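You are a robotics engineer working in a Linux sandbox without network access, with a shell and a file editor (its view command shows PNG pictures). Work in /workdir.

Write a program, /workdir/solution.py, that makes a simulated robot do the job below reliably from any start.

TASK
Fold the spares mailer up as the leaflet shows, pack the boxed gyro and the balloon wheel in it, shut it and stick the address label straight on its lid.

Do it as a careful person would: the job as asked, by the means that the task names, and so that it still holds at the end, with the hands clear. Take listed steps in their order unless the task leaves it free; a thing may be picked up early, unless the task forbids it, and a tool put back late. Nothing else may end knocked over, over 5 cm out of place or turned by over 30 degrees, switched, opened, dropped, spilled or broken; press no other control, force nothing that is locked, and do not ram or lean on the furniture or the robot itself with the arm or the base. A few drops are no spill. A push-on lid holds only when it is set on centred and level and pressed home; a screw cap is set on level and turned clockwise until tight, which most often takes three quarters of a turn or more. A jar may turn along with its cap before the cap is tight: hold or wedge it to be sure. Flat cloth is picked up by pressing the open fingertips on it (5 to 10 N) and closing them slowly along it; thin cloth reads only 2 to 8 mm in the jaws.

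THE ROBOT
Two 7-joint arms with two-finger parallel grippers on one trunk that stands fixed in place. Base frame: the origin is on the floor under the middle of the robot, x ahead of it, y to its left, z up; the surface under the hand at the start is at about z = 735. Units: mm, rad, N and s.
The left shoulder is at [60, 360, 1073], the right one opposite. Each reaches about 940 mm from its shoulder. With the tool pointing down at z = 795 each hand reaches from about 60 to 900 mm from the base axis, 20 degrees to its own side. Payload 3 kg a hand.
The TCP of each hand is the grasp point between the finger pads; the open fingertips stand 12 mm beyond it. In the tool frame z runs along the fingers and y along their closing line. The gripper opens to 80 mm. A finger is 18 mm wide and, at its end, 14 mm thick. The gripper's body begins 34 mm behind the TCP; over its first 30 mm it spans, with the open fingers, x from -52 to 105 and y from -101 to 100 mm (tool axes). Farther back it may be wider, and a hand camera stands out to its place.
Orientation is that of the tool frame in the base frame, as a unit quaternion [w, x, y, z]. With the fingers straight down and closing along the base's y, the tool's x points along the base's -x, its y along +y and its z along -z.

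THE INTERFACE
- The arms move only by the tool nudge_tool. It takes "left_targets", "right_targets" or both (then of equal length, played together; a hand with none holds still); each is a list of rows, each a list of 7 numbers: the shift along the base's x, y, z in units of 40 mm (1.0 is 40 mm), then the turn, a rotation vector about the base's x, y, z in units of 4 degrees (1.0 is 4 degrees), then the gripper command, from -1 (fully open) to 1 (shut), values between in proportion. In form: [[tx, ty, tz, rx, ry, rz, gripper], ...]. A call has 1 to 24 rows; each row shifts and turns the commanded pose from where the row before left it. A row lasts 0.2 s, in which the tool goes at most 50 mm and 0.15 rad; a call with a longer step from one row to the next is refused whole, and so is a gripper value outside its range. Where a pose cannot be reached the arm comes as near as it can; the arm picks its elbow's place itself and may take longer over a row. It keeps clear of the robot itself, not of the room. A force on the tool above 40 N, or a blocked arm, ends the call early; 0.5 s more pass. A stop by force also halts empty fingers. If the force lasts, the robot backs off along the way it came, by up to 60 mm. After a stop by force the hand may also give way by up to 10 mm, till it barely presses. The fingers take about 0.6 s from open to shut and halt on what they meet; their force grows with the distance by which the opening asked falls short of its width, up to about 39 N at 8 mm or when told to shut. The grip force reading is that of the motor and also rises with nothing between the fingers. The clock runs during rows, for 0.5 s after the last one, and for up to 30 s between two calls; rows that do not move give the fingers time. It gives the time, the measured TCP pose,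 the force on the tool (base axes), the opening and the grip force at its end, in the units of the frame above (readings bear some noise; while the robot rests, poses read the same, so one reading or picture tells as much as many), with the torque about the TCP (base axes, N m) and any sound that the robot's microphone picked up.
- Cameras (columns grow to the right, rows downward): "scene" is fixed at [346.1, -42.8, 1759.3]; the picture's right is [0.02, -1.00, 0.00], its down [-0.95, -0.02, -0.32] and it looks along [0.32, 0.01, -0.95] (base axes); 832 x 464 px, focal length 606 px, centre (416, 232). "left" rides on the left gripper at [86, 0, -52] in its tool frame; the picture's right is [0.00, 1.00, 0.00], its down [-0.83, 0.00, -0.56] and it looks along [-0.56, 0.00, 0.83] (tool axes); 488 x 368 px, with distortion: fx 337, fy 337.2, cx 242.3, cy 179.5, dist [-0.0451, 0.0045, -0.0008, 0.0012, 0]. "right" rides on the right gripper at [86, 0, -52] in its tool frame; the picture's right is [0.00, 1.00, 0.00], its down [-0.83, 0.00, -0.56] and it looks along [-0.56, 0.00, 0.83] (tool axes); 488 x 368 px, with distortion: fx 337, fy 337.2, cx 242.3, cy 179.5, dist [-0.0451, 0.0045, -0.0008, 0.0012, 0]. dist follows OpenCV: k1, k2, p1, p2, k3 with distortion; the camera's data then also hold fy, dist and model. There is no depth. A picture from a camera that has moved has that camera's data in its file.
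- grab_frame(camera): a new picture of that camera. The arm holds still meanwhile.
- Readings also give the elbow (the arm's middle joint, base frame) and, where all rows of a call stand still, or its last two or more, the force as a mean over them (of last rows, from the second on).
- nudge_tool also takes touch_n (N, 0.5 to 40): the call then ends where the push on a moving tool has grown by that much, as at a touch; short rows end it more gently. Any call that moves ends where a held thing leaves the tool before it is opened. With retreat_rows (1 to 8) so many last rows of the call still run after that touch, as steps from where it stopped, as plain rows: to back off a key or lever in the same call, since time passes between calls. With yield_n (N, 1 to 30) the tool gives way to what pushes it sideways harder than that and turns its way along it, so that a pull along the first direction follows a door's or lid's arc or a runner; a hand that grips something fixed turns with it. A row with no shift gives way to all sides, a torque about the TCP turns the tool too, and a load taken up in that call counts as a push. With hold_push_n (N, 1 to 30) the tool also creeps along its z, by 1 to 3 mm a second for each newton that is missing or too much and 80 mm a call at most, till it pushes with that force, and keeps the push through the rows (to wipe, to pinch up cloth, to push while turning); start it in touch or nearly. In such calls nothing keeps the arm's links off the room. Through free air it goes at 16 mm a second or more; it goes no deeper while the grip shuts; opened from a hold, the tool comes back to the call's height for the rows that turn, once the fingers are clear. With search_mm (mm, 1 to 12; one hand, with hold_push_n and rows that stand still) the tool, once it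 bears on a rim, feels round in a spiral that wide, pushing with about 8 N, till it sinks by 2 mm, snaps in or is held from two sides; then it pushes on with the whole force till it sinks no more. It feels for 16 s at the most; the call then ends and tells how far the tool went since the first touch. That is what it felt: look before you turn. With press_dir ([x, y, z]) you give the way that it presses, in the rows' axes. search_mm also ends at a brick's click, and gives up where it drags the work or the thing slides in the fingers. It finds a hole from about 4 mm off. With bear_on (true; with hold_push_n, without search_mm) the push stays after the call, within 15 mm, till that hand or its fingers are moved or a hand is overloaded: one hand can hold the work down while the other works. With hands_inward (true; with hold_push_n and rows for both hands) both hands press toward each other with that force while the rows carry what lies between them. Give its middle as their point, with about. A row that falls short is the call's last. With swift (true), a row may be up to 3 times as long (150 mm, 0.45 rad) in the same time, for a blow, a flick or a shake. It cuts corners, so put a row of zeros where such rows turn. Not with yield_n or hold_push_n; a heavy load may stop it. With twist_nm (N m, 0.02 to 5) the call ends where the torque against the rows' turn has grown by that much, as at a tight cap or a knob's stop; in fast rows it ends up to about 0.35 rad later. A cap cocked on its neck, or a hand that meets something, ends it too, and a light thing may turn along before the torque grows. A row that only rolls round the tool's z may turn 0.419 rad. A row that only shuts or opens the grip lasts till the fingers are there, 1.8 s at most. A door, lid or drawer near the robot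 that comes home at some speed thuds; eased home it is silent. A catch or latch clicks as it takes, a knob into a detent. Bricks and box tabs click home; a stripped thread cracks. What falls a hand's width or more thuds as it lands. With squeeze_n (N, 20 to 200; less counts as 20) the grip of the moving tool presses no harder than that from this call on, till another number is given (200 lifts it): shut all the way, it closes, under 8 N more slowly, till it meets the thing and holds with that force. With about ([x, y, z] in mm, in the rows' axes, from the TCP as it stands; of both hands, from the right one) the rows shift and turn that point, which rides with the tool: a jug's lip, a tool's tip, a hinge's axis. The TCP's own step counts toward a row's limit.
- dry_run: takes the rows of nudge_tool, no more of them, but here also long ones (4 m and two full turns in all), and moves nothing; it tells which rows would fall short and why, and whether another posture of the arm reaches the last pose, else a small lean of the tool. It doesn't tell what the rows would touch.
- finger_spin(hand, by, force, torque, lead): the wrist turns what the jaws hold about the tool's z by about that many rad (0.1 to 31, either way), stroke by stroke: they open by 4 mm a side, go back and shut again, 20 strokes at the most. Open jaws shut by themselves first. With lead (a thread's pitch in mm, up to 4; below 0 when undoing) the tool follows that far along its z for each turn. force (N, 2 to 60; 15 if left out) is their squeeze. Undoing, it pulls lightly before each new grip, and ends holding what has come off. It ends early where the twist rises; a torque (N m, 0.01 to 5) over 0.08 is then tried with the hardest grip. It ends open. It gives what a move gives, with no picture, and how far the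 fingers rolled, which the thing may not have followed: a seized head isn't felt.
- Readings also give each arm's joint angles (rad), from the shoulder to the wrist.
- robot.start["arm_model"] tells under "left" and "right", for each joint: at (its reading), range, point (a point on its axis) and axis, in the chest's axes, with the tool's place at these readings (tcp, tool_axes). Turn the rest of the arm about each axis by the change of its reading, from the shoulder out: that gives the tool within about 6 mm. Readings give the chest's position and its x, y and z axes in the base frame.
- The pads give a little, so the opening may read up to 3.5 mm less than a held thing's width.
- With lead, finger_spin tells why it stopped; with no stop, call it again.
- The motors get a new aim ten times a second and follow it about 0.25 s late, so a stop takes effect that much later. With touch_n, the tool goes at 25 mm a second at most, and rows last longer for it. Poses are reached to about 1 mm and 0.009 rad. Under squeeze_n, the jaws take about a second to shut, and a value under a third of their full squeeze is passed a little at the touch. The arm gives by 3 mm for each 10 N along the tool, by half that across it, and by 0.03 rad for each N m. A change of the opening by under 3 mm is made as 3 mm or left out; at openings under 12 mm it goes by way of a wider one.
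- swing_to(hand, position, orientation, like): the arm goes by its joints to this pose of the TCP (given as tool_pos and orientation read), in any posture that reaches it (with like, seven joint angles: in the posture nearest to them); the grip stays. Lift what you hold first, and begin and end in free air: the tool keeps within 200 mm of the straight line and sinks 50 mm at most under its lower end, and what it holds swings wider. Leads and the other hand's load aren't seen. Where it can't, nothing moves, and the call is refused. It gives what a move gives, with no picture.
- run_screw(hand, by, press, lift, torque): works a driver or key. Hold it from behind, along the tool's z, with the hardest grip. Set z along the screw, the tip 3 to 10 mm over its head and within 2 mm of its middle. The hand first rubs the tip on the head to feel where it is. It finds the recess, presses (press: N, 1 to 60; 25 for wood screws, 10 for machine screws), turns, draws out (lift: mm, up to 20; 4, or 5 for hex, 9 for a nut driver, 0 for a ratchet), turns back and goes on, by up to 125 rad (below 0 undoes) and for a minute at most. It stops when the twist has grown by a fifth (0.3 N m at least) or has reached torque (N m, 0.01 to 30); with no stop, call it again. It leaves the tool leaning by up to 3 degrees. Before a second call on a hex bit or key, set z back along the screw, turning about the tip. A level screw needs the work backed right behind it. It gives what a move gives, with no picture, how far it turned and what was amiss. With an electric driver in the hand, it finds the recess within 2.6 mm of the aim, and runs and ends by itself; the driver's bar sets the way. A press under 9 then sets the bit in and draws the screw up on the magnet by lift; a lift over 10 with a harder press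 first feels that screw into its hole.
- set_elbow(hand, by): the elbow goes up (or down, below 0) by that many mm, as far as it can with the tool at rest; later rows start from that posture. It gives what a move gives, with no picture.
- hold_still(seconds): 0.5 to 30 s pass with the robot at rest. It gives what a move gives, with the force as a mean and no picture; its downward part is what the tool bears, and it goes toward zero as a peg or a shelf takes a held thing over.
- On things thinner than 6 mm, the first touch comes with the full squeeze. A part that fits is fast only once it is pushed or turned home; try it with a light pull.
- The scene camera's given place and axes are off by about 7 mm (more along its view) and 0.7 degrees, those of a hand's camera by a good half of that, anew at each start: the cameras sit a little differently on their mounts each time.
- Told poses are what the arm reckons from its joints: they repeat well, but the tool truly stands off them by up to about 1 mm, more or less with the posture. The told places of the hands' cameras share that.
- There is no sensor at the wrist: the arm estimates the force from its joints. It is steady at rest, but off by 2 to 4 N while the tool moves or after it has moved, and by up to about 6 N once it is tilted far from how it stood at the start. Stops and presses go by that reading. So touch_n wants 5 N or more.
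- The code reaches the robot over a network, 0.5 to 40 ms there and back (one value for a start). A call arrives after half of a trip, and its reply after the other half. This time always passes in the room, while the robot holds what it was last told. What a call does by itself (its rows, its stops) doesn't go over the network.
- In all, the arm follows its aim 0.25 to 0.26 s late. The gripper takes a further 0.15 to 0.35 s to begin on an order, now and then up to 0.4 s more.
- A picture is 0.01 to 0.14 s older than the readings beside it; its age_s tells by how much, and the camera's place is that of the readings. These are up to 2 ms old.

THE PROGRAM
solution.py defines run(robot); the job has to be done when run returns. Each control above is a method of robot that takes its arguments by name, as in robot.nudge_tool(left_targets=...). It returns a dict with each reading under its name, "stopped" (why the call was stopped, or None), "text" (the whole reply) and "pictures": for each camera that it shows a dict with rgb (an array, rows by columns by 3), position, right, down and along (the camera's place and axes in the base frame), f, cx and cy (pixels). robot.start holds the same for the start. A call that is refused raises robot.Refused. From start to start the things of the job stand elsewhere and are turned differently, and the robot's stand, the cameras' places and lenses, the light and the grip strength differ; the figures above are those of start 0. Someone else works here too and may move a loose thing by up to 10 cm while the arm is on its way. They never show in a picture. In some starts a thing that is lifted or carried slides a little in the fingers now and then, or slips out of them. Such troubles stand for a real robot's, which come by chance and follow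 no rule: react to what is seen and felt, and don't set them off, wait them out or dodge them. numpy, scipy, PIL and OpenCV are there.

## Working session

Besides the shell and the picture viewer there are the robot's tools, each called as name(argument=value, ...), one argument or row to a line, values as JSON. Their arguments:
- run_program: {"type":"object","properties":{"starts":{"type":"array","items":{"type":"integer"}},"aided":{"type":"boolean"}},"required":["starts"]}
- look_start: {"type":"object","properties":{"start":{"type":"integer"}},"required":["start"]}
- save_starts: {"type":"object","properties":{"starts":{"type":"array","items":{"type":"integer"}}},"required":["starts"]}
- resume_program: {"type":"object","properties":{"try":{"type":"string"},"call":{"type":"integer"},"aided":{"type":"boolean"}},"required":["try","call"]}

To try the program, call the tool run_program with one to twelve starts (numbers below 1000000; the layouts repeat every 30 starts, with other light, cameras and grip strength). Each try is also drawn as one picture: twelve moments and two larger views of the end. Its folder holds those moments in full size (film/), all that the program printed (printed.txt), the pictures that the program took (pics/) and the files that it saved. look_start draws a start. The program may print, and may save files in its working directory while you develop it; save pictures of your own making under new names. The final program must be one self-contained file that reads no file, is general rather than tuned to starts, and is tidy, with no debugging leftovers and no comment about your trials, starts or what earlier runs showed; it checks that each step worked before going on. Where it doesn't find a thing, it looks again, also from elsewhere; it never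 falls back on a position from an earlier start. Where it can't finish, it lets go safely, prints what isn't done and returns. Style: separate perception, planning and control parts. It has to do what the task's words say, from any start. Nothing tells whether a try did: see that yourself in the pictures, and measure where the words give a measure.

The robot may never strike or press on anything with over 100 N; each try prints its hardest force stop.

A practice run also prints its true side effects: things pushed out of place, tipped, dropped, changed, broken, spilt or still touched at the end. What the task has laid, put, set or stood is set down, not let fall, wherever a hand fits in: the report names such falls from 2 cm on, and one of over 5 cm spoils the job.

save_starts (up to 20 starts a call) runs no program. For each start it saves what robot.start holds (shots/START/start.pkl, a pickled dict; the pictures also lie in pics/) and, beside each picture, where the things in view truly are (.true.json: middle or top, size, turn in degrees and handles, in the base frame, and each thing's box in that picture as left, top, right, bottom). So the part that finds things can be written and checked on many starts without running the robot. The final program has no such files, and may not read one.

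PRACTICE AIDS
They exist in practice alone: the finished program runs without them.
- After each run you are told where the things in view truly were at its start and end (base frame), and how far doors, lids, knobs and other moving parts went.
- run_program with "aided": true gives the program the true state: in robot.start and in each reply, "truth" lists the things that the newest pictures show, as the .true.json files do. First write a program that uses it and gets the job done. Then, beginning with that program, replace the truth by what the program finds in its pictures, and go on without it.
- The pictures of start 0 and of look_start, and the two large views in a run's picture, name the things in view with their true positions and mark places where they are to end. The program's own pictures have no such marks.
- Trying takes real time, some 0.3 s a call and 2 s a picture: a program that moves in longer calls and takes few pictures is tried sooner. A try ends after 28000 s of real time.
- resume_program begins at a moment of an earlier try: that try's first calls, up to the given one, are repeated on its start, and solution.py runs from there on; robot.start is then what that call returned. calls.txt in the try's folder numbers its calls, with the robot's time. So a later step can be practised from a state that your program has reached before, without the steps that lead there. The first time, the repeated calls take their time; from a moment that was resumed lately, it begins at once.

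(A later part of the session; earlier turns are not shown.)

```bash
cd /workdir; cat src/e_plan.py
```

```text
# ------------------------------------------------------------------ planning

DOWN = np.diag([-1.0, 1.0, -1.0])
OPEN, SHUT = 80.0, 0.0
ELBOW_LOW, ELBOW_OUT, ELBOW_MIDWAY, ELBOW_UP, ELBOW_IN = 80, 60, 38, 18, -5


class Plan:
    """Poses of one hand in a frame, mirrored so that v counts toward the hand's own side."""

    def __init__(self, frame, hand):
        self.frame, self.hand, self.side = frame, hand, SIDE[hand]

    def at(self, u, v, z, opening, spin=0, back=0, out=0, point=(0, 0, 12)):
        """The pose that puts a point of the tool at u, v, z.

        From pointing down with its camera toward the robot, the hand spins its camera to its own
        side, then leans away from the robot (back) and to its own side (out).
        """
        side = self.side
        axes = self.frame.axes @ rot_x(-side * out) @ rot_y(back) @ rot_z(-side * spin) @ DOWN
        offset = axes @ (point[0], side * point[1], point[2])
        return Pose(self.frame.point((u, side * v, z)) - offset, axes, opening)

    def shifted(self, pose, u, v, z):
        return pose._replace(position=pose.position + self.frame.axes @ (u, self.side * v, z))


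class LookPlan(Plan):
    """Places for a hand's camera."""

    def overviews(self):
        return [self.at(-10, 190, 380, OPEN, back=15), self.at(90, 150, 380, OPEN, back=15),
                self.at(10, 200, 330, OPEN, back=10, out=-20), self.at(-50, 170, 300, OPEN, back=20)]

    def calibration(self):
        return [self.at(70, 190, 260, OPEN, 90, out=-15), self.corner(),
                self.at(-10, 140, 260, OPEN, back=15)]

    def side_views(self):
        return [self.at(60, 320, 280, OPEN, back=10), self.at(130, 330, 330, OPEN, back=10, out=-15),
                self.at(-30, 230, 330, OPEN, back=5), self.at(60, 280, 300, OPEN, 90)]

    def aloft(self):
        return self.at(0, 230, 270, OPEN, 40)

    def corner(self):
        return self.at(-20, 190, 170, OPEN, 40)

    def beside(self):
        return self.at(10, 210, 190, OPEN, 90)

    def above(self):
        return self.at(-20, 0, 170, OPEN, back=8)

    def behind(self):
        return self.at(90, 70, 200, OPEN, 150)


class PushPlan(Plan):
    """Sliding the flat blank with shut fingertips against its edges."""

    def _tip(self, edge, gap, z):
        return self.at(edge * (66 + gap), 185, z, SHUT, spin=-90)

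    def edge_toward(self, goal):
        """1 if this side has to be pushed on its rear edge to reach the goal, -1 for its front edge."""
        return 1 if goal.local(self.frame.point((0, self.side * 185, 0)))[0] > -3 else -1

    def hover(self, goal):
        return Leg(self._tip(self.edge_toward(goal), 8, 120), self._tip(self.edge_toward(goal), 8, 50))

    def lengthwise(self, goal):
        edge, end = self.edge_toward(goal), PushPlan(goal, self.hand)
        return [Leg(self._tip(edge, 8, 4), step=15), Leg(self._tip(edge, 8, -1.5), step=GENTLE),
                Leg(end._tip(edge, 0, -1.5), step=5), Leg(end._tip(edge, 5, 0), end._tip(edge, 5, 120))]

    def inward(self, distance, station):
        """Push on the side wall's end or, if the hand would come near the feeder there, on the front ear."""
        near = max(station.local(self.frame.point((u, self.side * v, 0)))[0] for u, v in ((0, 345), (27, 260)))
        u, touch = (-25, 237) if near < 74 else (-80, 162)

        def tip(v, z):
            return self.at(u, touch + v, z, SHUT)
        return [Leg(tip(9, 120), tip(9, 4)), Leg(tip(9, -1.5), step=GENTLE),
                Leg(tip(-distance, -1.5), step=5), Leg(tip(5 - distance, 0), tip(5 - distance, 120))]


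class BackWallPlan(Plan):
    """Creasing the back wall: one hand works from the front and one from the rear."""

    def _pin(self, z):
        return self.at(101, 60, z, SHUT, 180, 25, 10, (7, -10, 12))

    def to_pin(self):
        return Leg(self.at(90, 150, 120, SHUT, 60), self._pin(60), self._pin(6))

    def pin(self):
        return Leg(self._pin(-6), step=GENTLE)

    def unpin(self):
        return Leg(self.at(110, 70, 40, SHUT, 180, 15, 10), self.at(150, 120, 200, SHUT, 180),
                   self.at(205, 160, 205, OPEN, 165))

    def to_front_edge(self):
        return Leg(self.at(-120, 120, 120, SHUT, 15, -10), self.at(-140, 75, 60, SHUT, 15, -24),
                   self.at(-121, 75, 0, SHUT, 15, -24, point=(-9, 9, -18)))

    def _under_base(self, angle):
        v, out = np.interp(angle, (45, 90), (75, 84)), np.interp(angle, (20, 60, 100), (0, 20, 26))
        radius, u, along = (170.5, 56.5, -10) if angle < 66 else (148, 55, 12)
        return self.at(u - radius * cos(angle), v, radius * sin(angle), SHUT, 15, -24, out, (-9, 9, along))

    def lift_base(self):
        return [Leg(*map(self._under_base, (0, 2, 4, 7, 10, 14, 20)), step=8),
                Leg(*map(self._under_base, range(30, 81, 10))), Leg(*map(self._under_base, (90, 103)))]

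    def lower_base(self):
        return Leg(*map(self._under_base, (90, 80, 70, 60, 50, 45)))

    def _over_base(self, u, z):
        return self.at(u, 40, z, SHUT, back=-5)

    def around_base(self):
        return Leg(self.at(-100, 75, 90, SHUT, 10, -15, 10), self._over_base(-115, 175),
                   self._over_base(-40, 175))

    def tip_base_down(self):
        """Laying the base flat again raises the back wall and the lid."""
        arc = [self._over_base(56.5 - 150 * cos(a), 150 * sin(a) + 4) for a in (60, 50, 40, 30, 20, 10, 3)]
        return [Leg(*arc, step=20), self.off_base()]

    def _on_base(self, z):
        return self.at(-48, 0, z, OPEN, back=-20, point=(7, 0, 12))

    def to_base(self):
        return Leg(self._on_base(40), self._on_base(6))

    def hold_base(self):
        return Leg(self._on_base(-6), step=GENTLE)

    def off_base(self):
        return Leg(self.at(-70, 20, 50, OPEN, back=-15), self.at(-70, 150, 170, OPEN, 40))

    def _behind(self, u, z, back, spin=180, v=99, out=10):
        return self.at(u, v, z, OPEN, spin, back, out, (-9, 46, 12))

    def _on_wall(self, angle):
        return self._behind(56.5 + 46 * cos(angle) + 1.5 * sin(angle), 46 * sin(angle) - 1.5 * cos(angle),
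                            25, 180, np.interp(angle, (100, 125), (99, 78)),
                            np.interp(angle, (105, 135), (10, 2)))

    def around_lid(self):
        return Leg(self.at(205, 200, 240, OPEN, 160))

    def to_rear(self):
        return Leg(self._behind(228, 170, 0, 160, 105), self._behind(228, 40, 0, 160, 105))

    def overfold(self):
        return [Leg(self._behind(195, 35, 5, 170), self._behind(150, 35, 18), self._behind(100, 42, 25),
                    self._on_wall(80), self._on_wall(90), step=22),
                Leg(*map(self._on_wall, (100, 110, 120, 135)), step=6),
                Leg(*map(self._on_wall, (145, 150, 155, 160)), step=2.5)]

    def overfold_to(self, angle):
        return Leg(self._on_wall(angle), step=GENTLE)

    def release(self):
        return [Leg(*map(self._on_wall, (135, 125, 110, 95)), step=12),
                Leg(self._behind(110, 50, 20), self._behind(160, 80, 10), step=20),
                Leg(self.at(185, 170, 260, OPEN, 180), self.at(70, 220, 240, OPEN, 90))]


class FrontWallPlan(Plan):
    """Raising the front wall, and holding the box by it."""

    GRIP_AT = {"left": 80, "right": 68}

    def _on_base(self, z):
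        return self.at(-10, 85, z, OPEN, -12)

    def to_base(self):
        return Leg(self.at(-10, 150, 220, OPEN, -12), self._on_base(100), self._on_base(5))

    def hold_base(self):
        return Leg(self._on_base(-6), step=GENTLE)

    def off_base(self):
        return Leg(self.at(-10, 120, 90, OPEN, -12), self.at(-30, 170, 130, OPEN, 40))

    def _at_edge(self, angle):
        return self.at(-56.5 - 57.5 * cos(angle), self.GRIP_AT[self.hand], 57.5 * sin(angle), 44, 90, -24,
                       point=(0, -22, 0))

    def to_edge(self):
        edge = self._at_edge(0)
        return Leg(self.shifted(edge, -15, 10, 120), self.shifted(edge, -15, 0, 60),
                   self.shifted(edge, -8, 0, 30))

    def astride(self, opening, z=30.0):
        return self.at(-56.5 + 0.03 * z, self.GRIP_AT[self.hand], z, opening, 90, 2)

    def raise_wall(self):
        return [Leg(self.shifted(self._at_edge(0), -6, 0, 0), step=15),
                Leg(*map(self._at_edge, (0, 5, 10, 20, 30, 45, 60, 70)), step=8),
                Leg(self.astride(44), step=8)]

    def take(self):
        return [Leg(self.at(-60, 140, 110, 40, 90), self.astride(40, 80), self.astride(40)),
                Leg(self.astride(SHUT))]

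    def slide(self):
        return [Leg(self.astride(SHUT, 30.5), step=10), Leg(self.astride(SHUT, 28), step=GENTLE)]

    def let_go(self):
        return [Leg(self.astride(40, 28)), Leg(self.astride(40, 90), self.at(-50, 190, 130, OPEN, 90))]


class SideWallPlan(Plan):
    """Folding in the two ears of one side, then rolling its wall over them into the slots."""

    EAR_OVERFOLD = 158

    def _hook(self, u, v, opening=OPEN, raised=0):
        return self.at(u, v, np.interp(u, (30, 97), (22, 30)), opening, 90,
                       np.interp(u, (50, 97), (0, -11)), 30, (0, opening / 2, 12 + raised))

    def _back_ear(self, angle, z=None):
        z = np.interp(angle, (20, 70, 100, 150), (34, 32, 22, 12)) if z is None else z
        along = np.interp(angle, (70, 95), (0, 12))
        return self.at(58 - 42 * sin(angle) + 1.5 * cos(angle), 95 + 42 * cos(angle) + 1.5 * sin(angle),
                       z + 0.85 * (12 - along), OPEN, 0, np.interp(angle, (20, 90), (-30, -22)), 0,
                       (np.interp(angle, (80, 100), (9, -9)), -53, along))

    def _front_ear(self, angle):
        return self.at(-56.5 + 35 * sin(angle) - 1.5 * cos(angle), 95 + 35 * cos(angle) + 1.5 * sin(angle),
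                       25, OPEN, 0, np.interp(angle, (70, 110), (-8, 4)), 0,
                       (np.interp(angle, (80, 100), (-9, 9)), -53, 12))

    def hook_back_ear(self):
        """Creasing the back wall has bent its ears backward; a finger pulls one forward again."""
        hooked = self._hook(55, 137, 50)
        return [Leg(self._hook(97, 150, raised=70), self._hook(97, 138), step=30),
                Leg(self._hook(55, 137), hooked, hooked, hooked, self._hook(20, 134, 50), step=15),
                Leg(self._hook(35, 137, 50), self._hook(40, 150, 50, 45), self.at(10, 215, 70, OPEN, 10, 5),
                    step=30)]

    def back_ear(self):
        """The legs that fold the back ear far over, and those that leave it."""
        start = self._back_ear(8)
        fold = [Leg(self.shifted(start, -25, 40, 25), self.shifted(start, 0, 25, 0), start, step=30),
                Leg(*map(self._back_ear, (25, 40, 55, 70, 80, 90, 100)), step=20),
                Leg(*map(self._back_ear, np.linspace(100, self.EAR_OVERFOLD, 6)[1:]), step=8)]
        arc = [self._back_ear(angle, 12) for angle in (140, 125, 110, 95)]
        return fold, [Leg(*arc, self.shifted(arc[-1], -5, 25, 0), step=12),
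                      Leg(self.shifted(self._back_ear(70), -10, 40, 10))]

    def front_ear(self):
        start = self._front_ear(0)
        fold = [Leg(self.shifted(start, 40, 35, 55)),
                Leg(self.shifted(start, 20, 35, 0), self.shifted(start, -8, 35, 0),
                    self.shifted(start, -8, 0, 0), step=30),
                Leg(*map(self._front_ear, np.linspace(0, self.EAR_OVERFOLD, 13)), step=20)]
        arc = [self._front_ear(angle) for angle in (140, 125, 110, 95, 80, 70)]
        return fold, [Leg(*arc, self.shifted(arc[-1], 10, 30, 10), step=20)]

    def right_back_wall(self):
        """Dragging the top of the back ear forward stands the back wall fully upright."""
        def tip(u, z):
            return self.at(u, 93, z, SHUT, back=-15, point=(9, 0, 12))
        return [Leg(tip(34, 80), tip(39, 64)), Leg(tip(38, 56.5), tip(26, 51.5), tip(22, 51.5), step=2),
                Leg(tip(21, 62), step=4), Leg(tip(0, 85))]

    def _finger(self, v, z, out, opening=SHUT, face=13):
        """The inner finger's tip at v, z: its outer face, or with face=0 its pad."""
        return self.at(0, v, z, opening, out=out, point=(0, -opening / 2 - face, 12))

    def raise_wall(self):
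        curl = [(216.5, 3, 0), (215, 10, 8), (212.5, 19, 16), (207, 29, 22), (200, 36, 25), (178, 38, 25),
                (170, 52, 25)]
        return [Leg(self._finger(227, 60, 0), self._finger(227, 4, 0)),
                Leg(self._finger(227, -2, 0), self._finger(217, -2, 0), step=GENTLE),
                Leg(*(self._finger(*place) for place in curl), step=5),
                Leg(self._finger(158, 70, 25), self._finger(140, 86, 25), self._finger(120, 97, 25), step=10),
                Leg(self._finger(120, 97, 25, OPEN), self._finger(97, 103, 25, OPEN), step=8)]

    def over_sprung_wall(self):
        return [Leg(self._finger(97, 140, 25, OPEN), self._finger(97, 103, 25, OPEN), step=25)]

    def _astride(self, z, opening, v=94.5):
        return self.at(0, v, z, opening)

    def roll_wall(self):
        arc = [self._finger(95 + 46 * cos(a), 61 + 46 * sin(a), 25, np.interp(a, (130, 165), (OPEN, 60)))
               for a in (105, 120, 135, 150, 165)]
        return [Leg(*arc, self._finger(50, 59, 25, 55, 0), step=10),
                Leg(self._finger(53, 38, 20, 49.5, 0), self._finger(68, 24, 8, 32, 0), step=5),
                Leg(self._astride(24, 22, 90), step=2),
                Leg(self._astride(24, SHUT, 93), self._astride(24, SHUT))]

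    def lock_wall(self, pinch):
        """With the palm on the wall's top, one finger sweeps the tabs over their slots."""
        v = self.side * self.frame.local(pinch.position)[1]

        def palm(z, out):
            return self.at(0, v, z, 36, out=out, point=(0, -13, -34))
        loose = self._astride(24, 36)
        return [Leg(loose, loose, loose, palm(68, 15), step=10),
                Leg(palm(54, 15), palm(54, -14), step=GENTLE, turn=1.5),
                Leg(palm(54, -1), palm(49, -1), step=GENTLE, turn=3),
                Leg(self._astride(25, 36), self._astride(90, 60))]


class PackPlan(Plan):
    """Carrying a thing from the board into the box; the frame is the box's."""

    def __init__(self, frame, hand, shape, state):
        super().__init__(frame, hand)
        self.thing = Plan(Frame.on_board(state["x"], state["y"]), hand)
        self.spin = (110 - state["yaw"]) % 180 - 20 if shape is GYRO else 0

    def over_thing(self, z, opening=OPEN):
        return self.thing.at(0, 0, z, opening, self.spin)

    def hover(self):
        return Leg(self.over_thing(150), self.over_thing(60))

    def descend(self):
        return Leg(self.over_thing(25), self.over_thing(4), step=12)

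    def carry(self, v):
        """Low over the board and wide of the lid's wing, then up and over the wall."""
        u_thing, v_thing, _ = self.frame.local(self.thing.frame.origin)
        wide = max(self.side * v_thing, 265)
        way = [self.over_thing(30, SHUT)]
        if u_thing > 10:
            way += [self.thing.shifted(way[0], 0, wide - self.side * v_thing, 0)]
        way += [self.at(-5, 265, 30, SHUT), self.at(-5, 215, 78, SHUT), self.at(2, v, 78, SHUT),
                self.at(2, v, 35, SHUT)]
        return Leg(*way, step=30)

    def set_down(self, v):
        return Leg(self.at(2, v, 15.5, SHUT), step=4)


class LidPlan(Plan):
    """Creasing the wings and the tuck flap, and shutting the lid.

    rise is the lid's angle above its shut place.
    """

    UPRIGHT = 95
    TUCKED = 112

    def __init__(self, frame, hand):
        super().__init__(frame, hand)
        self.lid = Plan(frame.moved((HALF_BASE, 0, WALL), rot_y(self.UPRIGHT - 90)), hand)

    def _flap(self, rise, opening, above=0):
        return self.at(HALF_BASE - LID * cos(rise), 40, WALL + LID * sin(rise) + 22 + above, opening, 90)

    def over_flap(self, rise):
        return Leg(self.at(30, 170, 260, OPEN, 90), self._flap(rise, OPEN, 50))

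    def pinch_flap(self, rise):
        return [Leg(self._flap(rise, OPEN), step=20), Leg(self._flap(rise, SHUT))]

    def stand_lid(self, rise):
        return Leg(*(self._flap(a, SHUT) for a in np.linspace(rise, self.UPRIGHT, 4)[1:]), step=8)

    def leave_flap(self):
        return [Leg(self._flap(self.UPRIGHT, 60)),
                Leg(self._flap(self.UPRIGHT, 60, 50), self.at(70, 170, 235, 66, 90, out=20))]

    def _wing(self, angle, beside=0, behind=0):
        radius = np.interp(angle, (0, 45, 80, 100, 170), (35, 35, 44, 33, 30))
        ahead = radius * sin(angle) - 1.5 * cos(angle) - behind
        opening = 66 if angle <= 100 else 2 * ahead - 3
        return self.lid.at(-ahead, 87 + radius * cos(angle) + 1.5 * sin(angle) + beside,
                           np.interp(angle, (30, 110), (72, 56)), opening, 90, 0,
                           np.interp(angle, (20, 110), (48, 66)),
                           (-9, -opening / 2 - np.interp(angle, (80, 100), (14, 0)), 12))

    def beside_wing(self):
        return Leg(self.at(30, 230, 170, 66, 80, out=20), self._wing(0, 65, 22))

    def fold_wing(self):
        return [Leg(self._wing(0, 45, 22), self._wing(0, 0, 22), step=30),
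                Leg(*map(self._wing, (0, 15, 30, 45, 60, 80, 100)), step=14),
                Leg(*map(self._wing, range(110, 161, 10)), step=8)]

    def pinch_wing(self, lower=0):
        return self.lid.at(-1.5, 57, 56 - lower, SHUT, 90, 0, 66, (-9, 0, 12))

    def leave_wing(self):
        return [Leg(*map(self._wing, (160, 145, 130, 115, 100)), self._wing(100, 25), step=8),
                Leg(self._wing(100, 70))]

    @staticmethod
    def _on_flap(rise, tuck, radius):
        """The flap's crease, and a point on the flap's outer face, as u and z."""
        crease = np.array([HALF_BASE - LID * cos(rise), WALL + LID * sin(rise)])
        slope = rise - tuck
        return crease, crease + [1.5 * sin(slope) - radius * cos(slope), 1.5 * cos(slope) + radius * sin(slope)]

    def _tuck(self, tuck):
        u, z = self._on_flap(self.UPRIGHT, tuck, 35)[1]
        face = np.interp(self.UPRIGHT - tuck, (-10, 10), (0, 14))
        return self.at(u, 25, z, 70, 90, point=(0, -35 - face, 12))

    def _straddle(self, rise, tuck, radius, back, slack=0):
        """One fingertip on the flap and the other on the lid, which holds the crease between them."""
        crease, (u, z) = self._on_flap(rise, tuck, radius)
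        normal = np.array([sin(rise), cos(rise)])
        opening = ((crease - (u, z)) @ normal + 1.5) / (normal @ (cos(back), -sin(back))) + slack
        return self.at(u, 25, z, opening, 90, back, point=(0, -opening / 2, 12))

    def to_flap(self):
        return Leg(self.at(75, 150, 240, 70, 90, out=15), self.shifted(self._tuck(0), 15, 40, 45))

    def fold_flap(self):
        return [Leg(self.shifted(self._tuck(0), 15, 0, 0)),
                Leg(*map(self._tuck, (0, 20, 40, 60, 75, 90, 105, self.TUCKED)), step=12),
                Leg(*(self._straddle(self.UPRIGHT, self.TUCKED, 35, 0, slack)
                      for slack in (30, 22, 14, 6, 2)), step=6)]

    def _on_side_wall(self, depth):
        return self.at(0, 99.5 - 0.27 * depth, 59.5 - depth, 70, 90, out=38, point=(-2, 0, 12))

    def hold_side_wall(self):
        return [Leg(self.at(0, 170, 130, 70, 90, out=38), self._on_side_wall(-35), self._on_side_wall(-8),
                    step=25), Leg(self._on_side_wall(9), step=GENTLE)]

    def leave_side_wall(self):
        return Leg(self._on_side_wall(-40), step=10)

    def guide_flap_in(self):
        stages = [(85, 110, 35, -2), (65, 110, 35, -10), (47, 112, 35, -18), (40, 114, 35, -20),
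                  (34, 116, 34, -21), (29, 116, 33, -22), (25, 116, 30, -22), (21, 114, 27, -22)]
        return [Leg(self._straddle(*stage), step=8) for stage in stages]

    def _on_lid(self, rise, back=-5, opening=76):
        return self.at(HALF_BASE - 76 * cos(rise) + 1.5 * sin(rise), 25,
                       WALL + 76 * sin(rise) + 1.5 * cos(rise), opening, 90, back, point=(0, opening / 2, 12))

    def push_lid_home(self):
        return [Leg(self._on_lid(21, -15, 70), step=6), Leg(*map(self._on_lid, (15, 10, 5)), step=3),
                Leg(*map(self._on_lid, (0, -3)), step=GENTLE)]

    def leave_lid(self):
        return Leg(self._on_lid(10), self._on_lid(30), step=8)


class LabelPlan(Plan):
    """Peeling the label off its feeder (in the label's frame) and laying it on the lid (in the box's)."""

    PLACE = 20
    LID_TOP = 60
    FREE_LENGTH = 78
    LAID = 58

    def _pinch(self, u, v, z, opening):
        return self.at(u, v, z, opening, 90, -45)

    def before_feeder(self):
        return self._pinch(-85, 0, 130, 40)

    def reach(self):
        return [Leg(self._pinch(-65, 0, LABEL_Z + 4, 40)),
                Leg(self._pinch(-45, 0, LABEL_Z + 5, 40), self._pinch(-27, 0, LABEL_Z + 7, 40), step=8)]

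    def peel(self):
        arc = [self._pinch(s - 21 - (s + 10) * cos(52), 0, LABEL_Z + (s + 10) * sin(52), SHUT)
               for s in (0, 15, 30, 45, 60, 72)]
        return [Leg(*arc, step=4), Leg(self._pinch(-20, 0, 170, SHUT), step=10)]

    def over_lid(self):
        return Leg(self._pinch(-10, self.PLACE, 150, SHUT), step=20)

    def _laying(self, laid, opening=SHUT):
        free = self.FREE_LENGTH - laid
        return self._pinch(45 - laid - free * cos(47), self.PLACE, self.LID_TOP + free * sin(47), opening)

    def lay(self):
        return [Leg(self._pinch(-4, self.PLACE, self.LID_TOP + 70, SHUT), step=20),
                Leg(self._pinch(-4, self.PLACE, self.LID_TOP + 59, SHUT), step=3),
                Leg(*map(self._laying, (10, 20, 30, 40, 50, self.LAID)), step=3)]

    def release(self):
        end = self._laying(self.LAID, 12)
        return [Leg(self.shifted(end, 4, 0, 4)),
                Leg(self.shifted(end, -3, 0, 3), self.shifted(end, -22, 0, 3), step=2),
                Leg(self.shifted(end, -40, 0, 8), step=3), Leg(self.shifted(end, -60, 0, 70), step=13)]

    def _on_label(self, depth):
        spot = Plan(self.frame.moved((21, 12 - self.PLACE, self.LID_TOP), rot_z(-45)), self.hand)
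        return spot.at(0, -0.3 * depth, -depth, SHUT, 90, out=45, point=(9, 0, 12))

    def hold_down(self):
        spot = self._on_label(0)
        return [Leg(self.shifted(spot, 50, 60, 90), self.shifted(spot, 15, 15, 25), self._on_label(-6), step=25),
                Leg(self._on_label(7), step=GENTLE)]

    def lift_off(self):
        spot = self._on_label(0)
        return Leg(self.shifted(spot, 15, 15, 25), self.shifted(spot, 30, 150, 100), step=25)

    def dab(self, u):
        """Both fingertips press one stretch of the label on, near its two long edges."""
        def tips(height):
            return self.at(u, -self.side * self.PLACE, self.LID_TOP + height, 30)
        return [Leg(tips(15), tips(3), step=15), Leg(tips(-5), step=GENTLE), Leg(tips(15), step=10)]
```

```bash
cd /workdir; cat src/f_job.py
```

```text
# ----------------------------------------------------------------------- job

WORK_AREA = ((430, 900), (-650, 650))
STATION_FROM_BOARD = -118
TRIES = 3


class Job:
    """The steps of the job, each with the look or the feel that shows it has worked.

    The right arm works with its elbow out, which keeps its wrist bent and the arms apart. The left
    one has a shelf beside it and keeps its elbow up.
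    """

    def __init__(self, robot):
        self.arms = Arms(robot)
        self.mounts = {camera: np.zeros(len(Fit.MOUNT_SPREAD)) for camera in HANDS}
        self.box = {}
        self.packed = {}
        self.station = None

    def steps(self):
        return [
            ("finding the things", self.survey),
            ("placing the blank", self.place_blank),
            ("raising the back wall", self.raise_back_wall),
            ("creasing the back wall", self.crease_back_wall),
            ("raising the front wall", self.raise_front_wall),
            ("taking it in the left hand", self.hold_for_right_side),
            ("folding the right ears", lambda: self.fold_ears("right")),
            ("locking the right wall", lambda: self.lock_side_wall("right")),
            ("taking it in the right hand", self.hold_for_left_side),
            ("folding the left ears", lambda: self.fold_ears("left")),
            ("locking the left wall", lambda: self.lock_side_wall("left")),
            ("letting go of the tray", self.leave_tray),
            ("packing the gyro", lambda: self.pack(GYRO, 45)),
            ("packing the wheel", lambda: self.pack(WHEEL, 52)),
            ("creasing the wings", self.crease_wings),
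            ("shutting the lid", self.shut_lid),
            ("peeling the label", self.peel_label),
            ("sticking the label on", self.stick_label),
        ]

    # looking

    def plan(self, kind, hand, *more):
        return kind(Frame.of(self.box), hand, *more)

    def look(self, *hands):
        self.arms.wait(0.5)
        return [View(hand, self.arms.shoot(hand), self.mounts) for hand in hands]

    def look_from(self, poses):
        self.arms.move_both({hand: Leg(pose) for hand, pose in poses.items()})
        return self.look(*poses)

    def look_around(self, hands, *places):
        """Views of the mailer from some of a LookPlan's places."""
        return [view for place in places
                for view in self.look_from({hand: place(self.plan(LookPlan, hand)) for hand in hands})]

    def track(self, views, loose=(), reach=12):
        """Bring the mailer's state up to date; loose gives the creases whose angles are in doubt."""
        fit = Fit(MAILER, self.box, {"x": 8, "y": 8, "yaw": 3, **dict(loose)}, views, reach)
        if fit.support() < 0.25:
            raise Trouble("the mailer is not where or how it should be")
        self.box = fit.state
        return fit

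    def track_blank(self, views):
        self.box = search(MAILER, views, around(self.box, 130))[0]
        self.track(views)

    def swing_elbow(self, hand, swivel):
        aloft = self.plan(LookPlan, hand).aloft()
        self.arms.move(hand, Leg(aloft))
        self.arms.swing(hand, aloft, swivel)

    # the flat blank

    def survey(self):
        front = Frame.on_board(565, 0)
        views = []
        for poses in zip(*(LookPlan(front, hand).overviews() for hand in HANDS)):
            views += self.look_from(dict(zip(HANDS, poses)))
            blank, score = search(MAILER, views, WORK_AREA)
            if score > 0.3:
                break
        else:
            raise Trouble("the mailer was not found")
        self.box = blank
        for poses in zip(*(self.plan(LookPlan, hand).calibration() for hand in HANDS)):
            views += self.look_from(dict(zip(HANDS, poses)))
        fit = Fit(MAILER, blank, {"x": 20, "y": 20, "yaw": 5}, views, 20, HANDS)
        board = find(BOARD, views, around(blank, 200))
        if fit.support() < 0.5 or board is None:
            raise Trouble("the mailer and its board could not be made out")
        self.box, self.station = fit.state, Frame.of(board).moved((STATION_FROM_BOARD, 0, 0))

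    def place_blank(self):
        """Push the blank until its front wall overhangs the board, where a finger gets under it."""
        for _ in range(2 * TRIES):
            u, v, _ = self.station.local(Frame.of(self.box).origin)
            if abs(v) > 30:
                hand = "left" if v > 0 else "right"
                self.arms.move(hand, *self.plan(PushPlan, hand).inward(abs(v), self.station))
            elif -10 < u < 6 and abs(self.box["yaw"] - self.station.state()["yaw"]) < 3:
                return
            else:
                self.push_lengthwise(self.station.moved((0, v, 0)))
            self.track_blank(self.look_around(HANDS, LookPlan.corner))
        raise Trouble("the blank would not slide into place")

    def push_lengthwise(self, goal):
        plans = {hand: self.plan(PushPlan, hand) for hand in HANDS}
        self.arms.move_both({hand: plans[hand].hover(goal) for hand in HANDS})
        self.arms.wait(0.5)
        if Fit(MAILER, self.box, {"x": 1, "y": 1}, self.look(*HANDS), 3).support() < 0.3:
            self.arms.move_both({hand: Leg(plans[hand].hover(goal).poses[0]) for hand in HANDS})
            return
        for legs in zip(*(plans[hand].lengthwise(goal) for hand in HANDS)):
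            self.arms.move_both(dict(zip(HANDS, legs)))

    def raise_back_wall(self):
        arms = self.arms
        self.swing_elbow("right", ELBOW_MIDWAY)
        arms.turn_elbow("right", ELBOW_OUT)
        front, rear = self.plan(BackWallPlan, "right"), self.plan(BackWallPlan, "left")
        arms.move_both({"right": front.to_front_edge(), "left": rear.to_pin()})
        arms.move("left", rear.pin())
        arms.move("right", *front.lift_base())
        arms.wait(5)
        arms.move("right", front.lower_base())
        arms.move_both({"right": front.around_base(), "left": rear.unpin()})
        arms.move("right", *front.tip_base_down())
        self.box["back"] = 48
        self.track(self.look(*HANDS), {"back": 8, "lid": 3}, 20)
        if self.box["back"] < 30:
            raise Trouble("the back wall did not come up")

    def crease_back_wall(self):
        """Card springs back, so the wall is folded far over to come to rest upright."""
        arms = self.arms
        for _ in range(TRIES):
            front, rear = self.plan(BackWallPlan, "right"), self.plan(BackWallPlan, "left")
            arms.turn_elbow("right", ELBOW_OUT)
            arms.move_both({"right": front.to_base(), "left": rear.to_rear()})
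            arms.move("right", front.hold_base())
            arms.bear_down("right", 23)
            arms.move("left", *rear.overfold())
            for angle in (165, 170):
                if arms.force("left") < 30:
                    arms.move("left", rear.overfold_to(angle))
                    arms.wait(1)
            arms.wait(9)
            arms.move("left", *rear.release())
            arms.move("right", front.off_base())
            self.box.update({"back": 89, "lid": -23, "left back ear": -30, "right back ear": -30})
            self.track(self.look(*HANDS), {"back": 5, "lid": 10, "left back ear": 10, "right back ear": 10})
            if self.box["back"] > 81:
                return
            arms.move("left", rear.around_lid())
        raise Trouble("the back wall does not stay upright")

    # the tray

    def raise_front_wall(self):
        arms = self.arms
        holder, lifter = self.plan(FrontWallPlan, "left"), self.plan(FrontWallPlan, "right")
        arms.turn_elbow("right", ELBOW_OUT)
        arms.move_both({"right": lifter.to_edge(), "left": holder.to_base()})
        arms.move("left", holder.hold_base())
        arms.bear_down("left", 22)
        arms.move("right", *lifter.raise_wall())
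        arms.bear_down("left", 14)
        arms.grip("right", SHUT)
        self.check_wall_grip("right")
        arms.move("left", holder.off_base())
        self.box["front"] = 90
        self.slide_box("right", 0, 0)

    def check_wall_grip(self, hand):
        if not 0.5 < self.arms.width(hand) < 6:
            raise Trouble("the front wall is not between the fingers")

    def slide_box(self, holder, u, v):
        """The hand that holds the front wall slides the box to u, v from the station and presses it down."""
        self.box.update(self.station.moved((u, v, 0)).state())
        self.arms.move(holder, *self.plan(FrontWallPlan, holder).slide())
        self.arms.bear_down(holder, 15)

    def hand_over(self, hand):
        self.arms.move(hand, *self.plan(FrontWallPlan, hand).take())
        self.check_wall_grip(hand)
        self.arms.move(OTHER[hand], *self.plan(FrontWallPlan, OTHER[hand]).let_go())

    def hold_for_right_side(self):
        self.hand_over("left")
        self.slide_box("left", 0, 0)

    def hold_for_left_side(self):
        """The left wrist stays bent without the elbow going far out if the box stands farther off."""
        self.arms.turn_elbow("right", ELBOW_OUT)
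        self.hand_over("right")
        x, y, _ = self.station.origin
        self.slide_box("right", np.clip(np.interp(y, (-150, 0), (640, 680)) - x, 0, 150), -80)
        if self.arms.swivel("left") < 8:
            self.swing_elbow("left", ELBOW_UP)

    def fold_ears(self, hand):
        arms = self.arms
        self.track(self.look_around([hand], LookPlan.beside, LookPlan.corner), {"lid": 5, "back": 2})
        ears = {f"{hand} back ear": SideWallPlan.back_ear, f"{hand} front ear": SideWallPlan.front_ear}
        standing_out = list(ears)
        for _ in range(TRIES):
            plan = self.plan(SideWallPlan, hand)
            arms.turn_elbow(hand, {"left": ELBOW_UP, "right": ELBOW_OUT}[hand])
            arms.move(hand, *plan.hook_back_ear())
            arms.turn_elbow(hand, {"left": ELBOW_MIDWAY, "right": ELBOW_OUT}[hand])
            for ear in standing_out:
                fold, leave = ears[ear](plan)
                arms.move(hand, *fold)
                arms.wait(6)
                arms.move(hand, *leave)
            arms.move(hand, *plan.right_back_wall())
            self.box.update({"back": 90, **dict.fromkeys(ears, 93)})
            views = self.look_around([hand], LookPlan.corner)
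            self.track(views, reach=6)
            standing_out = [ear for ear in ears if flap_angle(self.box, ear, views) < 70]
            if not standing_out:
                return
        raise Trouble(f"the {standing_out[0]} does not stay folded in")

    def lock_side_wall(self, hand):
        arms = self.arms
        arms.turn_elbow(hand, {"left": ELBOW_UP, "right": ELBOW_OUT}[hand])
        arms.move(hand, *self.plan(SideWallPlan, hand).raise_wall())
        for _ in range(TRIES):
            plan = self.plan(SideWallPlan, hand)
            arms.move(hand, *plan.roll_wall())
            arms.move(hand, *plan.lock_wall(arms.reached(hand)))
            self.box.update({f"{hand} {panel}": 90 for panel in ("front ear", "back ear", "outer", "top", "inner")})
            views = self.look_around([hand], LookPlan.corner)
            if stands_upright(self.box, f"{hand} outer", views):
                self.track(views, reach=6)
                return
            arms.move(hand, *plan.over_sprung_wall())
        raise Trouble(f"the {hand} wall does not lock")

    def leave_tray(self):
        self.swing_elbow("left", ELBOW_IN)
        self.slide_box("right", 0, 5)
        self.arms.move("right", *self.plan(FrontWallPlan, "right").let_go())
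        self.track(self.look_around(HANDS, LookPlan.corner, LookPlan.beside), {"lid": 5})

    # the contents

    def locate(self, shape, hand, z=0.0):
        """Look for a thing on one side of the board, from one place after another."""
        views = []
        for pose in LookPlan(self.station, hand).side_views():
            views += self.look_from({hand: pose})
            state = find(shape, views, WORK_AREA, z)
            if state is not None:
                return state
        raise Trouble(f"the {shape.name} was not found")

    def hover_over(self, shape):
        """Bring the left hand over a thing, following it until it is seen to lie still there."""
        state = self.locate(shape, "left")
        for _ in range(2 * TRIES):
            plan = self.plan(PackPlan, "left", shape, state)
            self.arms.move("left", plan.hover())
            self.arms.wait(0.5)
            seen = find(shape, self.look("left"), around(state, 40))
            if seen is None:
                self.arms.move("left", Leg(plan.over_thing(150)))
                state = self.locate(shape, "left")
            elif apart(seen, state) < 5:
                return self.plan(PackPlan, "left", shape, seen)
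            else:
                state = seen
        raise Trouble(f"the {shape.name} does not stay in one place")

    def pack(self, shape, width):
        arms, hand = self.arms, "left"
        box = Frame.of(self.box)
        taken = [box.local(Frame.of(state).origin)[1] for state in self.packed.values()]
        v = 38 if taken and taken[0] < 0 else -36
        for _ in range(TRIES + 1):
            plan = self.hover_over(shape)
            arms.move(hand, plan.descend(), touch_n=15)
            arms.grip(hand, SHUT, squeeze_n=40)
            arms.wait(0.5)
            try:
                if abs(arms.width(hand) - width) > 6:
                    raise Slipped("it is not between the fingers")
                arms.move(hand, plan.carry(v), carrying=True)
                arms.move(hand, plan.set_down(v), touch_n=12)
            except Slipped:
                pass
            arms.grip(hand, width + 9, squeeze_n=200)
            arms.lift(hand, CARD_Z + 120)
            seen = find(shape, self.look_around([hand], LookPlan.above), around(self.box, 75), CARD)
            if seen is not None and np.all(np.abs(box.local(Frame.of(seen).origin)[:2]) < (45, 80)):
                self.packed[shape.name] = seen
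                return
        raise Trouble(f"the {shape.name} could not be put in")

    # the lid

    def crease_wings(self):
        arms = self.arms
        self.track(self.look_around(HANDS, LookPlan.beside), {"lid": 5})
        left, right = self.plan(LidPlan, "left"), self.plan(LidPlan, "right")
        rise = 180 - self.box["back"] - self.box["lid"]
        arms.turn_elbow("right", ELBOW_MIDWAY)
        arms.move_both({"left": left.beside_wing(), "right": right.over_flap(rise)})
        arms.move("right", *right.pinch_flap(rise), right.stand_lid(rise))
        arms.move("left", *left.fold_wing(), Leg(left.pinch_wing()))
        loosen, leave = right.leave_flap()
        arms.move("right", loosen)
        arms.move("left", Leg(left.pinch_wing(lower=6), step=GENTLE))
        arms.move("right", leave, Leg(right.beside_wing().poses[-1]))
        arms.turn_elbow("right", ELBOW_UP)
        arms.move("right", *right.fold_wing(), Leg(right.pinch_wing()))
        arms.wait(5)
        arms.move("right", *right.leave_wing())
        self.look("right")
        arms.turn_elbow("right", ELBOW_LOW)
        arms.move("right", right.to_flap())
        arms.turn_elbow("right", ELBOW_OUT)
        arms.move("right", *right.fold_flap())
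        arms.move("left", *left.leave_wing())
        self.look("left")
        self.box.update({"lid": -4, "tuck": 107, "left wing": 103, "right wing": 103})

    def shut_lid(self):
        arms = self.arms
        self.track(self.look_around(["left"], LookPlan.beside, LookPlan.corner), {"lid": 3})
        left, right = self.plan(LidPlan, "left"), self.plan(LidPlan, "right")
        arms.move("left", *left.hold_side_wall())
        arms.move("right", *right.guide_flap_in(), *right.push_lid_home())
        arms.wait(2)
        arms.move("right", right.leave_lid())
        arms.move("left", left.leave_side_wall())
        self.box.update({"lid": 91, "tuck": 88})
        self.track(self.look_around(HANDS, LookPlan.beside, LookPlan.corner), {"lid": 5})
        if self.box["back"] + self.box["lid"] < 172:
            raise Trouble("the lid does not stay shut")

    # the label

    def peel_label(self):
        arms, hand = self.arms, "right"
        state = self.locate(LABEL, hand, LABEL_Z)
        feeder = Frame.on_board(state["x"], state["y"], state["yaw"])
        views = self.look_from({hand: LookPlan(feeder, hand).above()})
        views += self.look_from({hand: Plan(feeder, hand).at(-20, 20, 220, 40, 90)})
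        state = find(LABEL, views, around(state, 30), LABEL_Z) or state
        plan = LabelPlan(Frame.on_board(state["x"], state["y"], state["yaw"]), hand)
        arms.move(hand, Leg(plan.at(-90, 60, 220, 40, 90, -10)))
        arms.swing(hand, plan.before_feeder(), 50)
        arms.move(hand, *plan.reach())
        self.look(hand)
        arms.grip(hand, SHUT)
        arms.move(hand, *plan.peel(), carrying=True)
        self.look(hand)

    def stick_label(self):
        arms = self.arms
        left, right = self.plan(LabelPlan, "left"), self.plan(LabelPlan, "right")
        arms.move("right", right.over_lid(), carrying=True)
        self.look_around(["left"], LookPlan.behind)
        arms.move("right", *right.lay())
        self.look("left")
        arms.move("left", *left.hold_down())
        arms.move("right", *right.release())
        arms.move("left", left.lift_off())
        arms.move("right", Leg(right.at(-90, 220, 200, OPEN, 90, -30)))
        self.look_around(["left"], LookPlan.above)
        for u in (34, 11, -11, -34):
            arms.move("left", *left.dab(u))
        self.look_around(["left"], LookPlan.above, LookPlan.corner)

    def give_up(self):
        """Let go where the hands are and lift them clear."""
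        for hand in HANDS:
            try:
                self.arms.grip(hand, min(self.arms.width(hand) + 20, OPEN), squeeze_n=200)
                self.arms.lift(hand, CARD_Z + 250)
            except Trouble as trouble:
                print(f"The {hand} hand could not be lifted clear: {trouble}.")


def run(robot):
    job = Job(robot)
    steps = job.steps()
    for index, (name, step) in enumerate(steps):
        try:
            step()
        except Trouble as trouble:
            print(f"Stopped while {name}: {trouble}.")
            print("Not done:", ", ".join(name for name, _ in steps[index:]))
            job.give_up()
            return
    print("The mailer is packed, shut and labelled.")
```

```bash
cd /workdir; cat build.py; cat dev/hooks.py; ls dev runs
```

```text
# usage: build.py final | dev [stop step] | resume RUNDIR step [stop step]
import sys,glob,pickle,base64
a=sys.argv[1:]; s=''.join(open(f).read() for f in sorted(glob.glob('/workdir/src/*.py')))
if a[0]!='final':
    s+=open('/workdir/dev/hooks.py').read(); stop=None; res='None'
    if a[0]=='resume':
        d=glob.glob('/workdir/runs/'+a[1]+'/**/dev.pkl',recursive=True)[0]; S=pickle.load(open(d,'rb'))['states']; k=[n for n in S if a[2] in n][0]
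        res='pickle.loads(base64.b64decode(%r))'%base64.b64encode(S[k]); print('resume',k,'call',pickle.loads(S[k])['n']); stop=a[3] if len(a)>3 else None
    elif len(a)>1: stop=a[1]
    s+='_STOP=%r\n_RESUME=%s\n'%(stop,res)
compile(s,'solution.py','exec'); open('/workdir/solution.py','w').write(s)


# ---- dev hooks (practice only)
import pickle,base64,sys,traceback,time
np.set_printoptions(precision=1,suppress=True,linewidth=200)
_SH={'front wall':'F','back wall':'B','lid':'lid','left front ear':'LFe','right front ear':'RFe','left back ear':'LBe','right back ear':'RBe','left outer wall':'Lo','left wall top':'Lt','left inner wall':'Li','right outer wall':'Ro','right wall top':'Rt','right inner wall':'Ri','left lid wing':'Lw','right lid wing':'Rw','tuck flap':'T'}
_D=dict(n=0,T={},log=[],pics=[],fits=[],states={},ang={},calls=[])
def _log(*a): _D['log'].append(' '.join(str(x) for x in a))
def _where():
    f=sys._getframe(2); out=[]
    while f:
        if isinstance(f.f_locals.get('self'),Job) and f.f_code.co_name!='<lambda>' and f.f_code.co_name[0] not in '<_': out.append('%s:%d'%(f.f_code.co_name,f.f_lineno-f.f_code.co_firstlineno))
        f=f.f_back
    return out[-1] if out else '-'
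def _truth(r):
    for t in r.get('truth',[]): _D['T'][t['name']]=t
    return {t['name']:t for t in r.get('truth',[])}
def _start(r): return r.start if 'arm_model' in r.start else {**_RESUME['start'],**r.start}
class _Robot:
    def __init__(s,r): s.r=r; s.L={h:Linkage(_start(r),h) for h in HANDS}; s.start=_start(r); s.Refused=r.Refused; _truth(r.start)
    def __getattr__(s,n):
        def f(**k):
            r=getattr(s.r,n)(**k); _D['n']+=1; T=_truth(r)
            if n=='grab_frame': r['pictures'][k['camera']]['n']=_D['n']; return r
            if 'clock' not in r: return r
            m=T.get('spares mailer'); ang={_SH.get(x[14:],x[14:]):t['now'] for x,t in sorted(T.items()) if 'now' in t}
            ch=' '.join('%s=%.0f'%(a,v) for a,v in ang.items() if abs(v-_D['ang'].get(a,0))>1.5)
            for a,v in ang.items():
                if abs(v-_D['ang'].get(a,0))>1.5: _D['ang'][a]=v
            it=' '.join('%s%s'%(x[-5:],[int(c) for c in T[x]['centre']]+[int(T[x]['yaw']+90),T[x]['tilt']]) for x in ('boxed gyro','balloon wheel','address label') if x in T and _D.get(x)!=(T[x]['centre'],T[x]['yaw']) and not _D.update({x:(T[x]['centre'],T[x]['yaw'])}))
            hs=[h for h in HANDS if h+'_targets' in k or k.get('hand')==h]
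            _log('%d t%.0f %s %s'%(_D['n'],r['clock'],_where(),''.join(h[0] for h in hs) or 'w'),('%d,%d,%d y%g t%g'%(*m['centre'],m['yaw']+90,m['tilt'])) if m else '-',ch,it,'|',
                 ' '.join('%s%s w%.0f'%(h[0],str(np.round(r[h+'_wrist_force']).astype(int).tolist()).replace(' ',''),r[h+'_gripper_width'])+(' s%.0f'%s.L[h].forward(r[h+'_joint angles'])[1] if h in hs else '')+(' q6=%.2f'%r[h+'_joint angles'][5] if r[h+'_joint angles'][5]<0.35 else '') for h in HANDS),r.get('sound') or '',('STOP '+r['stopped'][:110]) if r['stopped'] else '')
            _D['last']=r; _D['calls'].append(dict(n=_D['n'],name=n,args=k,where=_where(),stopped=r['stopped'],**{x:r[x] for x in r if x.startswith(('left_','right_'))}))
            return r
        return f
_vi=View.__init__
def _vinit(s,name,shot,mounts): _vi(s,name,shot,mounts); s.n=shot.get('n',0)
View.__init__=_vinit
_fi=Fit.__init__
def _finit(s,shape,guess,spread,views,reach=12.0,cameras=()):
    _fi(s,shape,guess,spread,views,reach,cameras)
    t=_D['T'].get({'mailer':'spares mailer'}.get(getattr(shape,'name',''),getattr(shape,'name','')))
    err=np.array([s.state['x']-t['centre'][0],s.state['y']-t['centre'][1],(s.state['yaw']-t['yaw'])%180-90]) if t and 'x' in s.state else None
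    _log('   FIT',getattr(shape,'name',''),[v.n for v in views],'err',err,'sup %.2f n%d'%(s.support(),len(s.names)),' '.join('%s=%.1f(%.1f)'%(k,s.state[k],s.error[k]) for k in spread))
    _D['fits'].append(dict(n=_D['n'],shape=getattr(shape,'name',''),guess=dict(guess),spread=dict(spread),views=[(v.n,v.name) for v in views],reach=reach,state=dict(s.state),mounts={k:v.copy() for k,v in views[0].mounts.items()},truth=dict(_D['T'])))
Fit.__init__=_finit
_find=find
def find(shape,views,area,z=0.0):
    st,sc=search(shape,views,area,z); r=_find(shape,views,area,z); t=_D['T'].get(shape.name)
    _log('   FIND',shape.name,[v.n for v in views],'score %.2f'%sc,'none' if r is None else '')
    if r is None and z==CARD and t and all(lo<c<hi for (lo,hi),c in zip(area,t['centre'])):
        _log('   MISSED IN BOX'); return dict(x=t['centre'][0],y=t['centre'][1],yaw=t['yaw']+90,z=z)
    return r
_fa=flap_angle
def flap_angle(state,flap,views):
    r=_fa(state,flap,views); _log('   FLAP',flap,r); return r
_steps=Job.steps
def _devsteps(job):
    out=[]; names=[n for n,_ in _steps(job)]
    first=names.index(_RESUME['step']) if _RESUME else 0
    if _RESUME:
        job.__dict__.update({k:(Frame(*v) if k=='station' and v else v) for k,v in _RESUME['job'].items()}); job.arms.aim={h:Pose(*p) for h,p in _RESUME['aim'].items()}
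        _D['n']=_RESUME['n']; job.arms.reading=dict(job.arms.reading)
    for name,step in _steps(job)[first:]:
        def go(name=name,step=step):
            if name==_STOP: raise Trouble('dev stop')
            _log('==',name,'after call',_D['n'])
            _D['states'][name]=pickle.dumps(dict(step=name,n=_D['n'],start={k:job.arms.robot.start[k] for k in ('arm_model','chest position','chest axes')},aim={h:tuple(p) for h,p in job.arms.aim.items()},job={k:((v.origin,v.axes) if k=='station' and v else v) for k,v in job.__dict__.items() if k!='arms'}))
            step()
        out.append((name,go))
    return out
Job.steps=_devsteps
_run=run
def run(robot):
    try: _run(_Robot(robot))
    except Exception: _log(traceback.format_exc()); print(traceback.format_exc()[-400:])
    r=_D.get('last')
    if r: _log('END',_D['ang'],[(r[h+'_elbow'],r[h+'_joint angles']) for h in HANDS])
    open('log.txt','w').write('\n'.join(_D['log'])+'\n'); pickle.dump(dict(fits=_D['fits'],states=_D['states'],calls=_D['calls']),open('dev.pkl','wb'))
dev:
cam.py
chk.py
hooks.py
ikscan.py
kin.py
lay.py
lib0.py
lib1.py
lib2.py
lib3.py
mock.py
model.py
mont.py
pt.py
run.py
rv.py
t1.py
t10.py
t11.py
t12.py
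t13.py
t14.py
t15.py
t16.py
t17.py
t18.py
t19.py
t2.py
t20.py
t3.py
t4.py
t5.py
t6.py
t7.py
t8.py
t9.py

runs:
002_start1
005_start0
006_start4
007_start0
008_start4
009_start4
010_start4
011_start4
012_start4
013_start4
014_start4
015_start4
016_start4
017_start4
018_start4
019_start4
020_start4
021_start4
022_start4
023_start4
024_start0
025_start0
026_start0
027_start0
028_start0
029_start0
030_start0
031_start0
032_start0
033_start0
034_start0
035_start0
036_start0
037_start0
038_start0
039_start0
040_start0
041_start0
042_start0
043_start0
044_start0
045_start0
046_start0
047_start0
048_start0
049_start0
050_start0
051_start0
052_start0
053_start0
054_start0
055_start0
056_start0
057_start0
058_start0
059_start1
059_start19
059_start22
059_start28
059_start4
059_start9
060_start0
060_start19
060_start22
060_start3
061_start0
061_start19
061_start22
061_start3
062_start0
063_start0
063_start19
063_start22
063_start3
```

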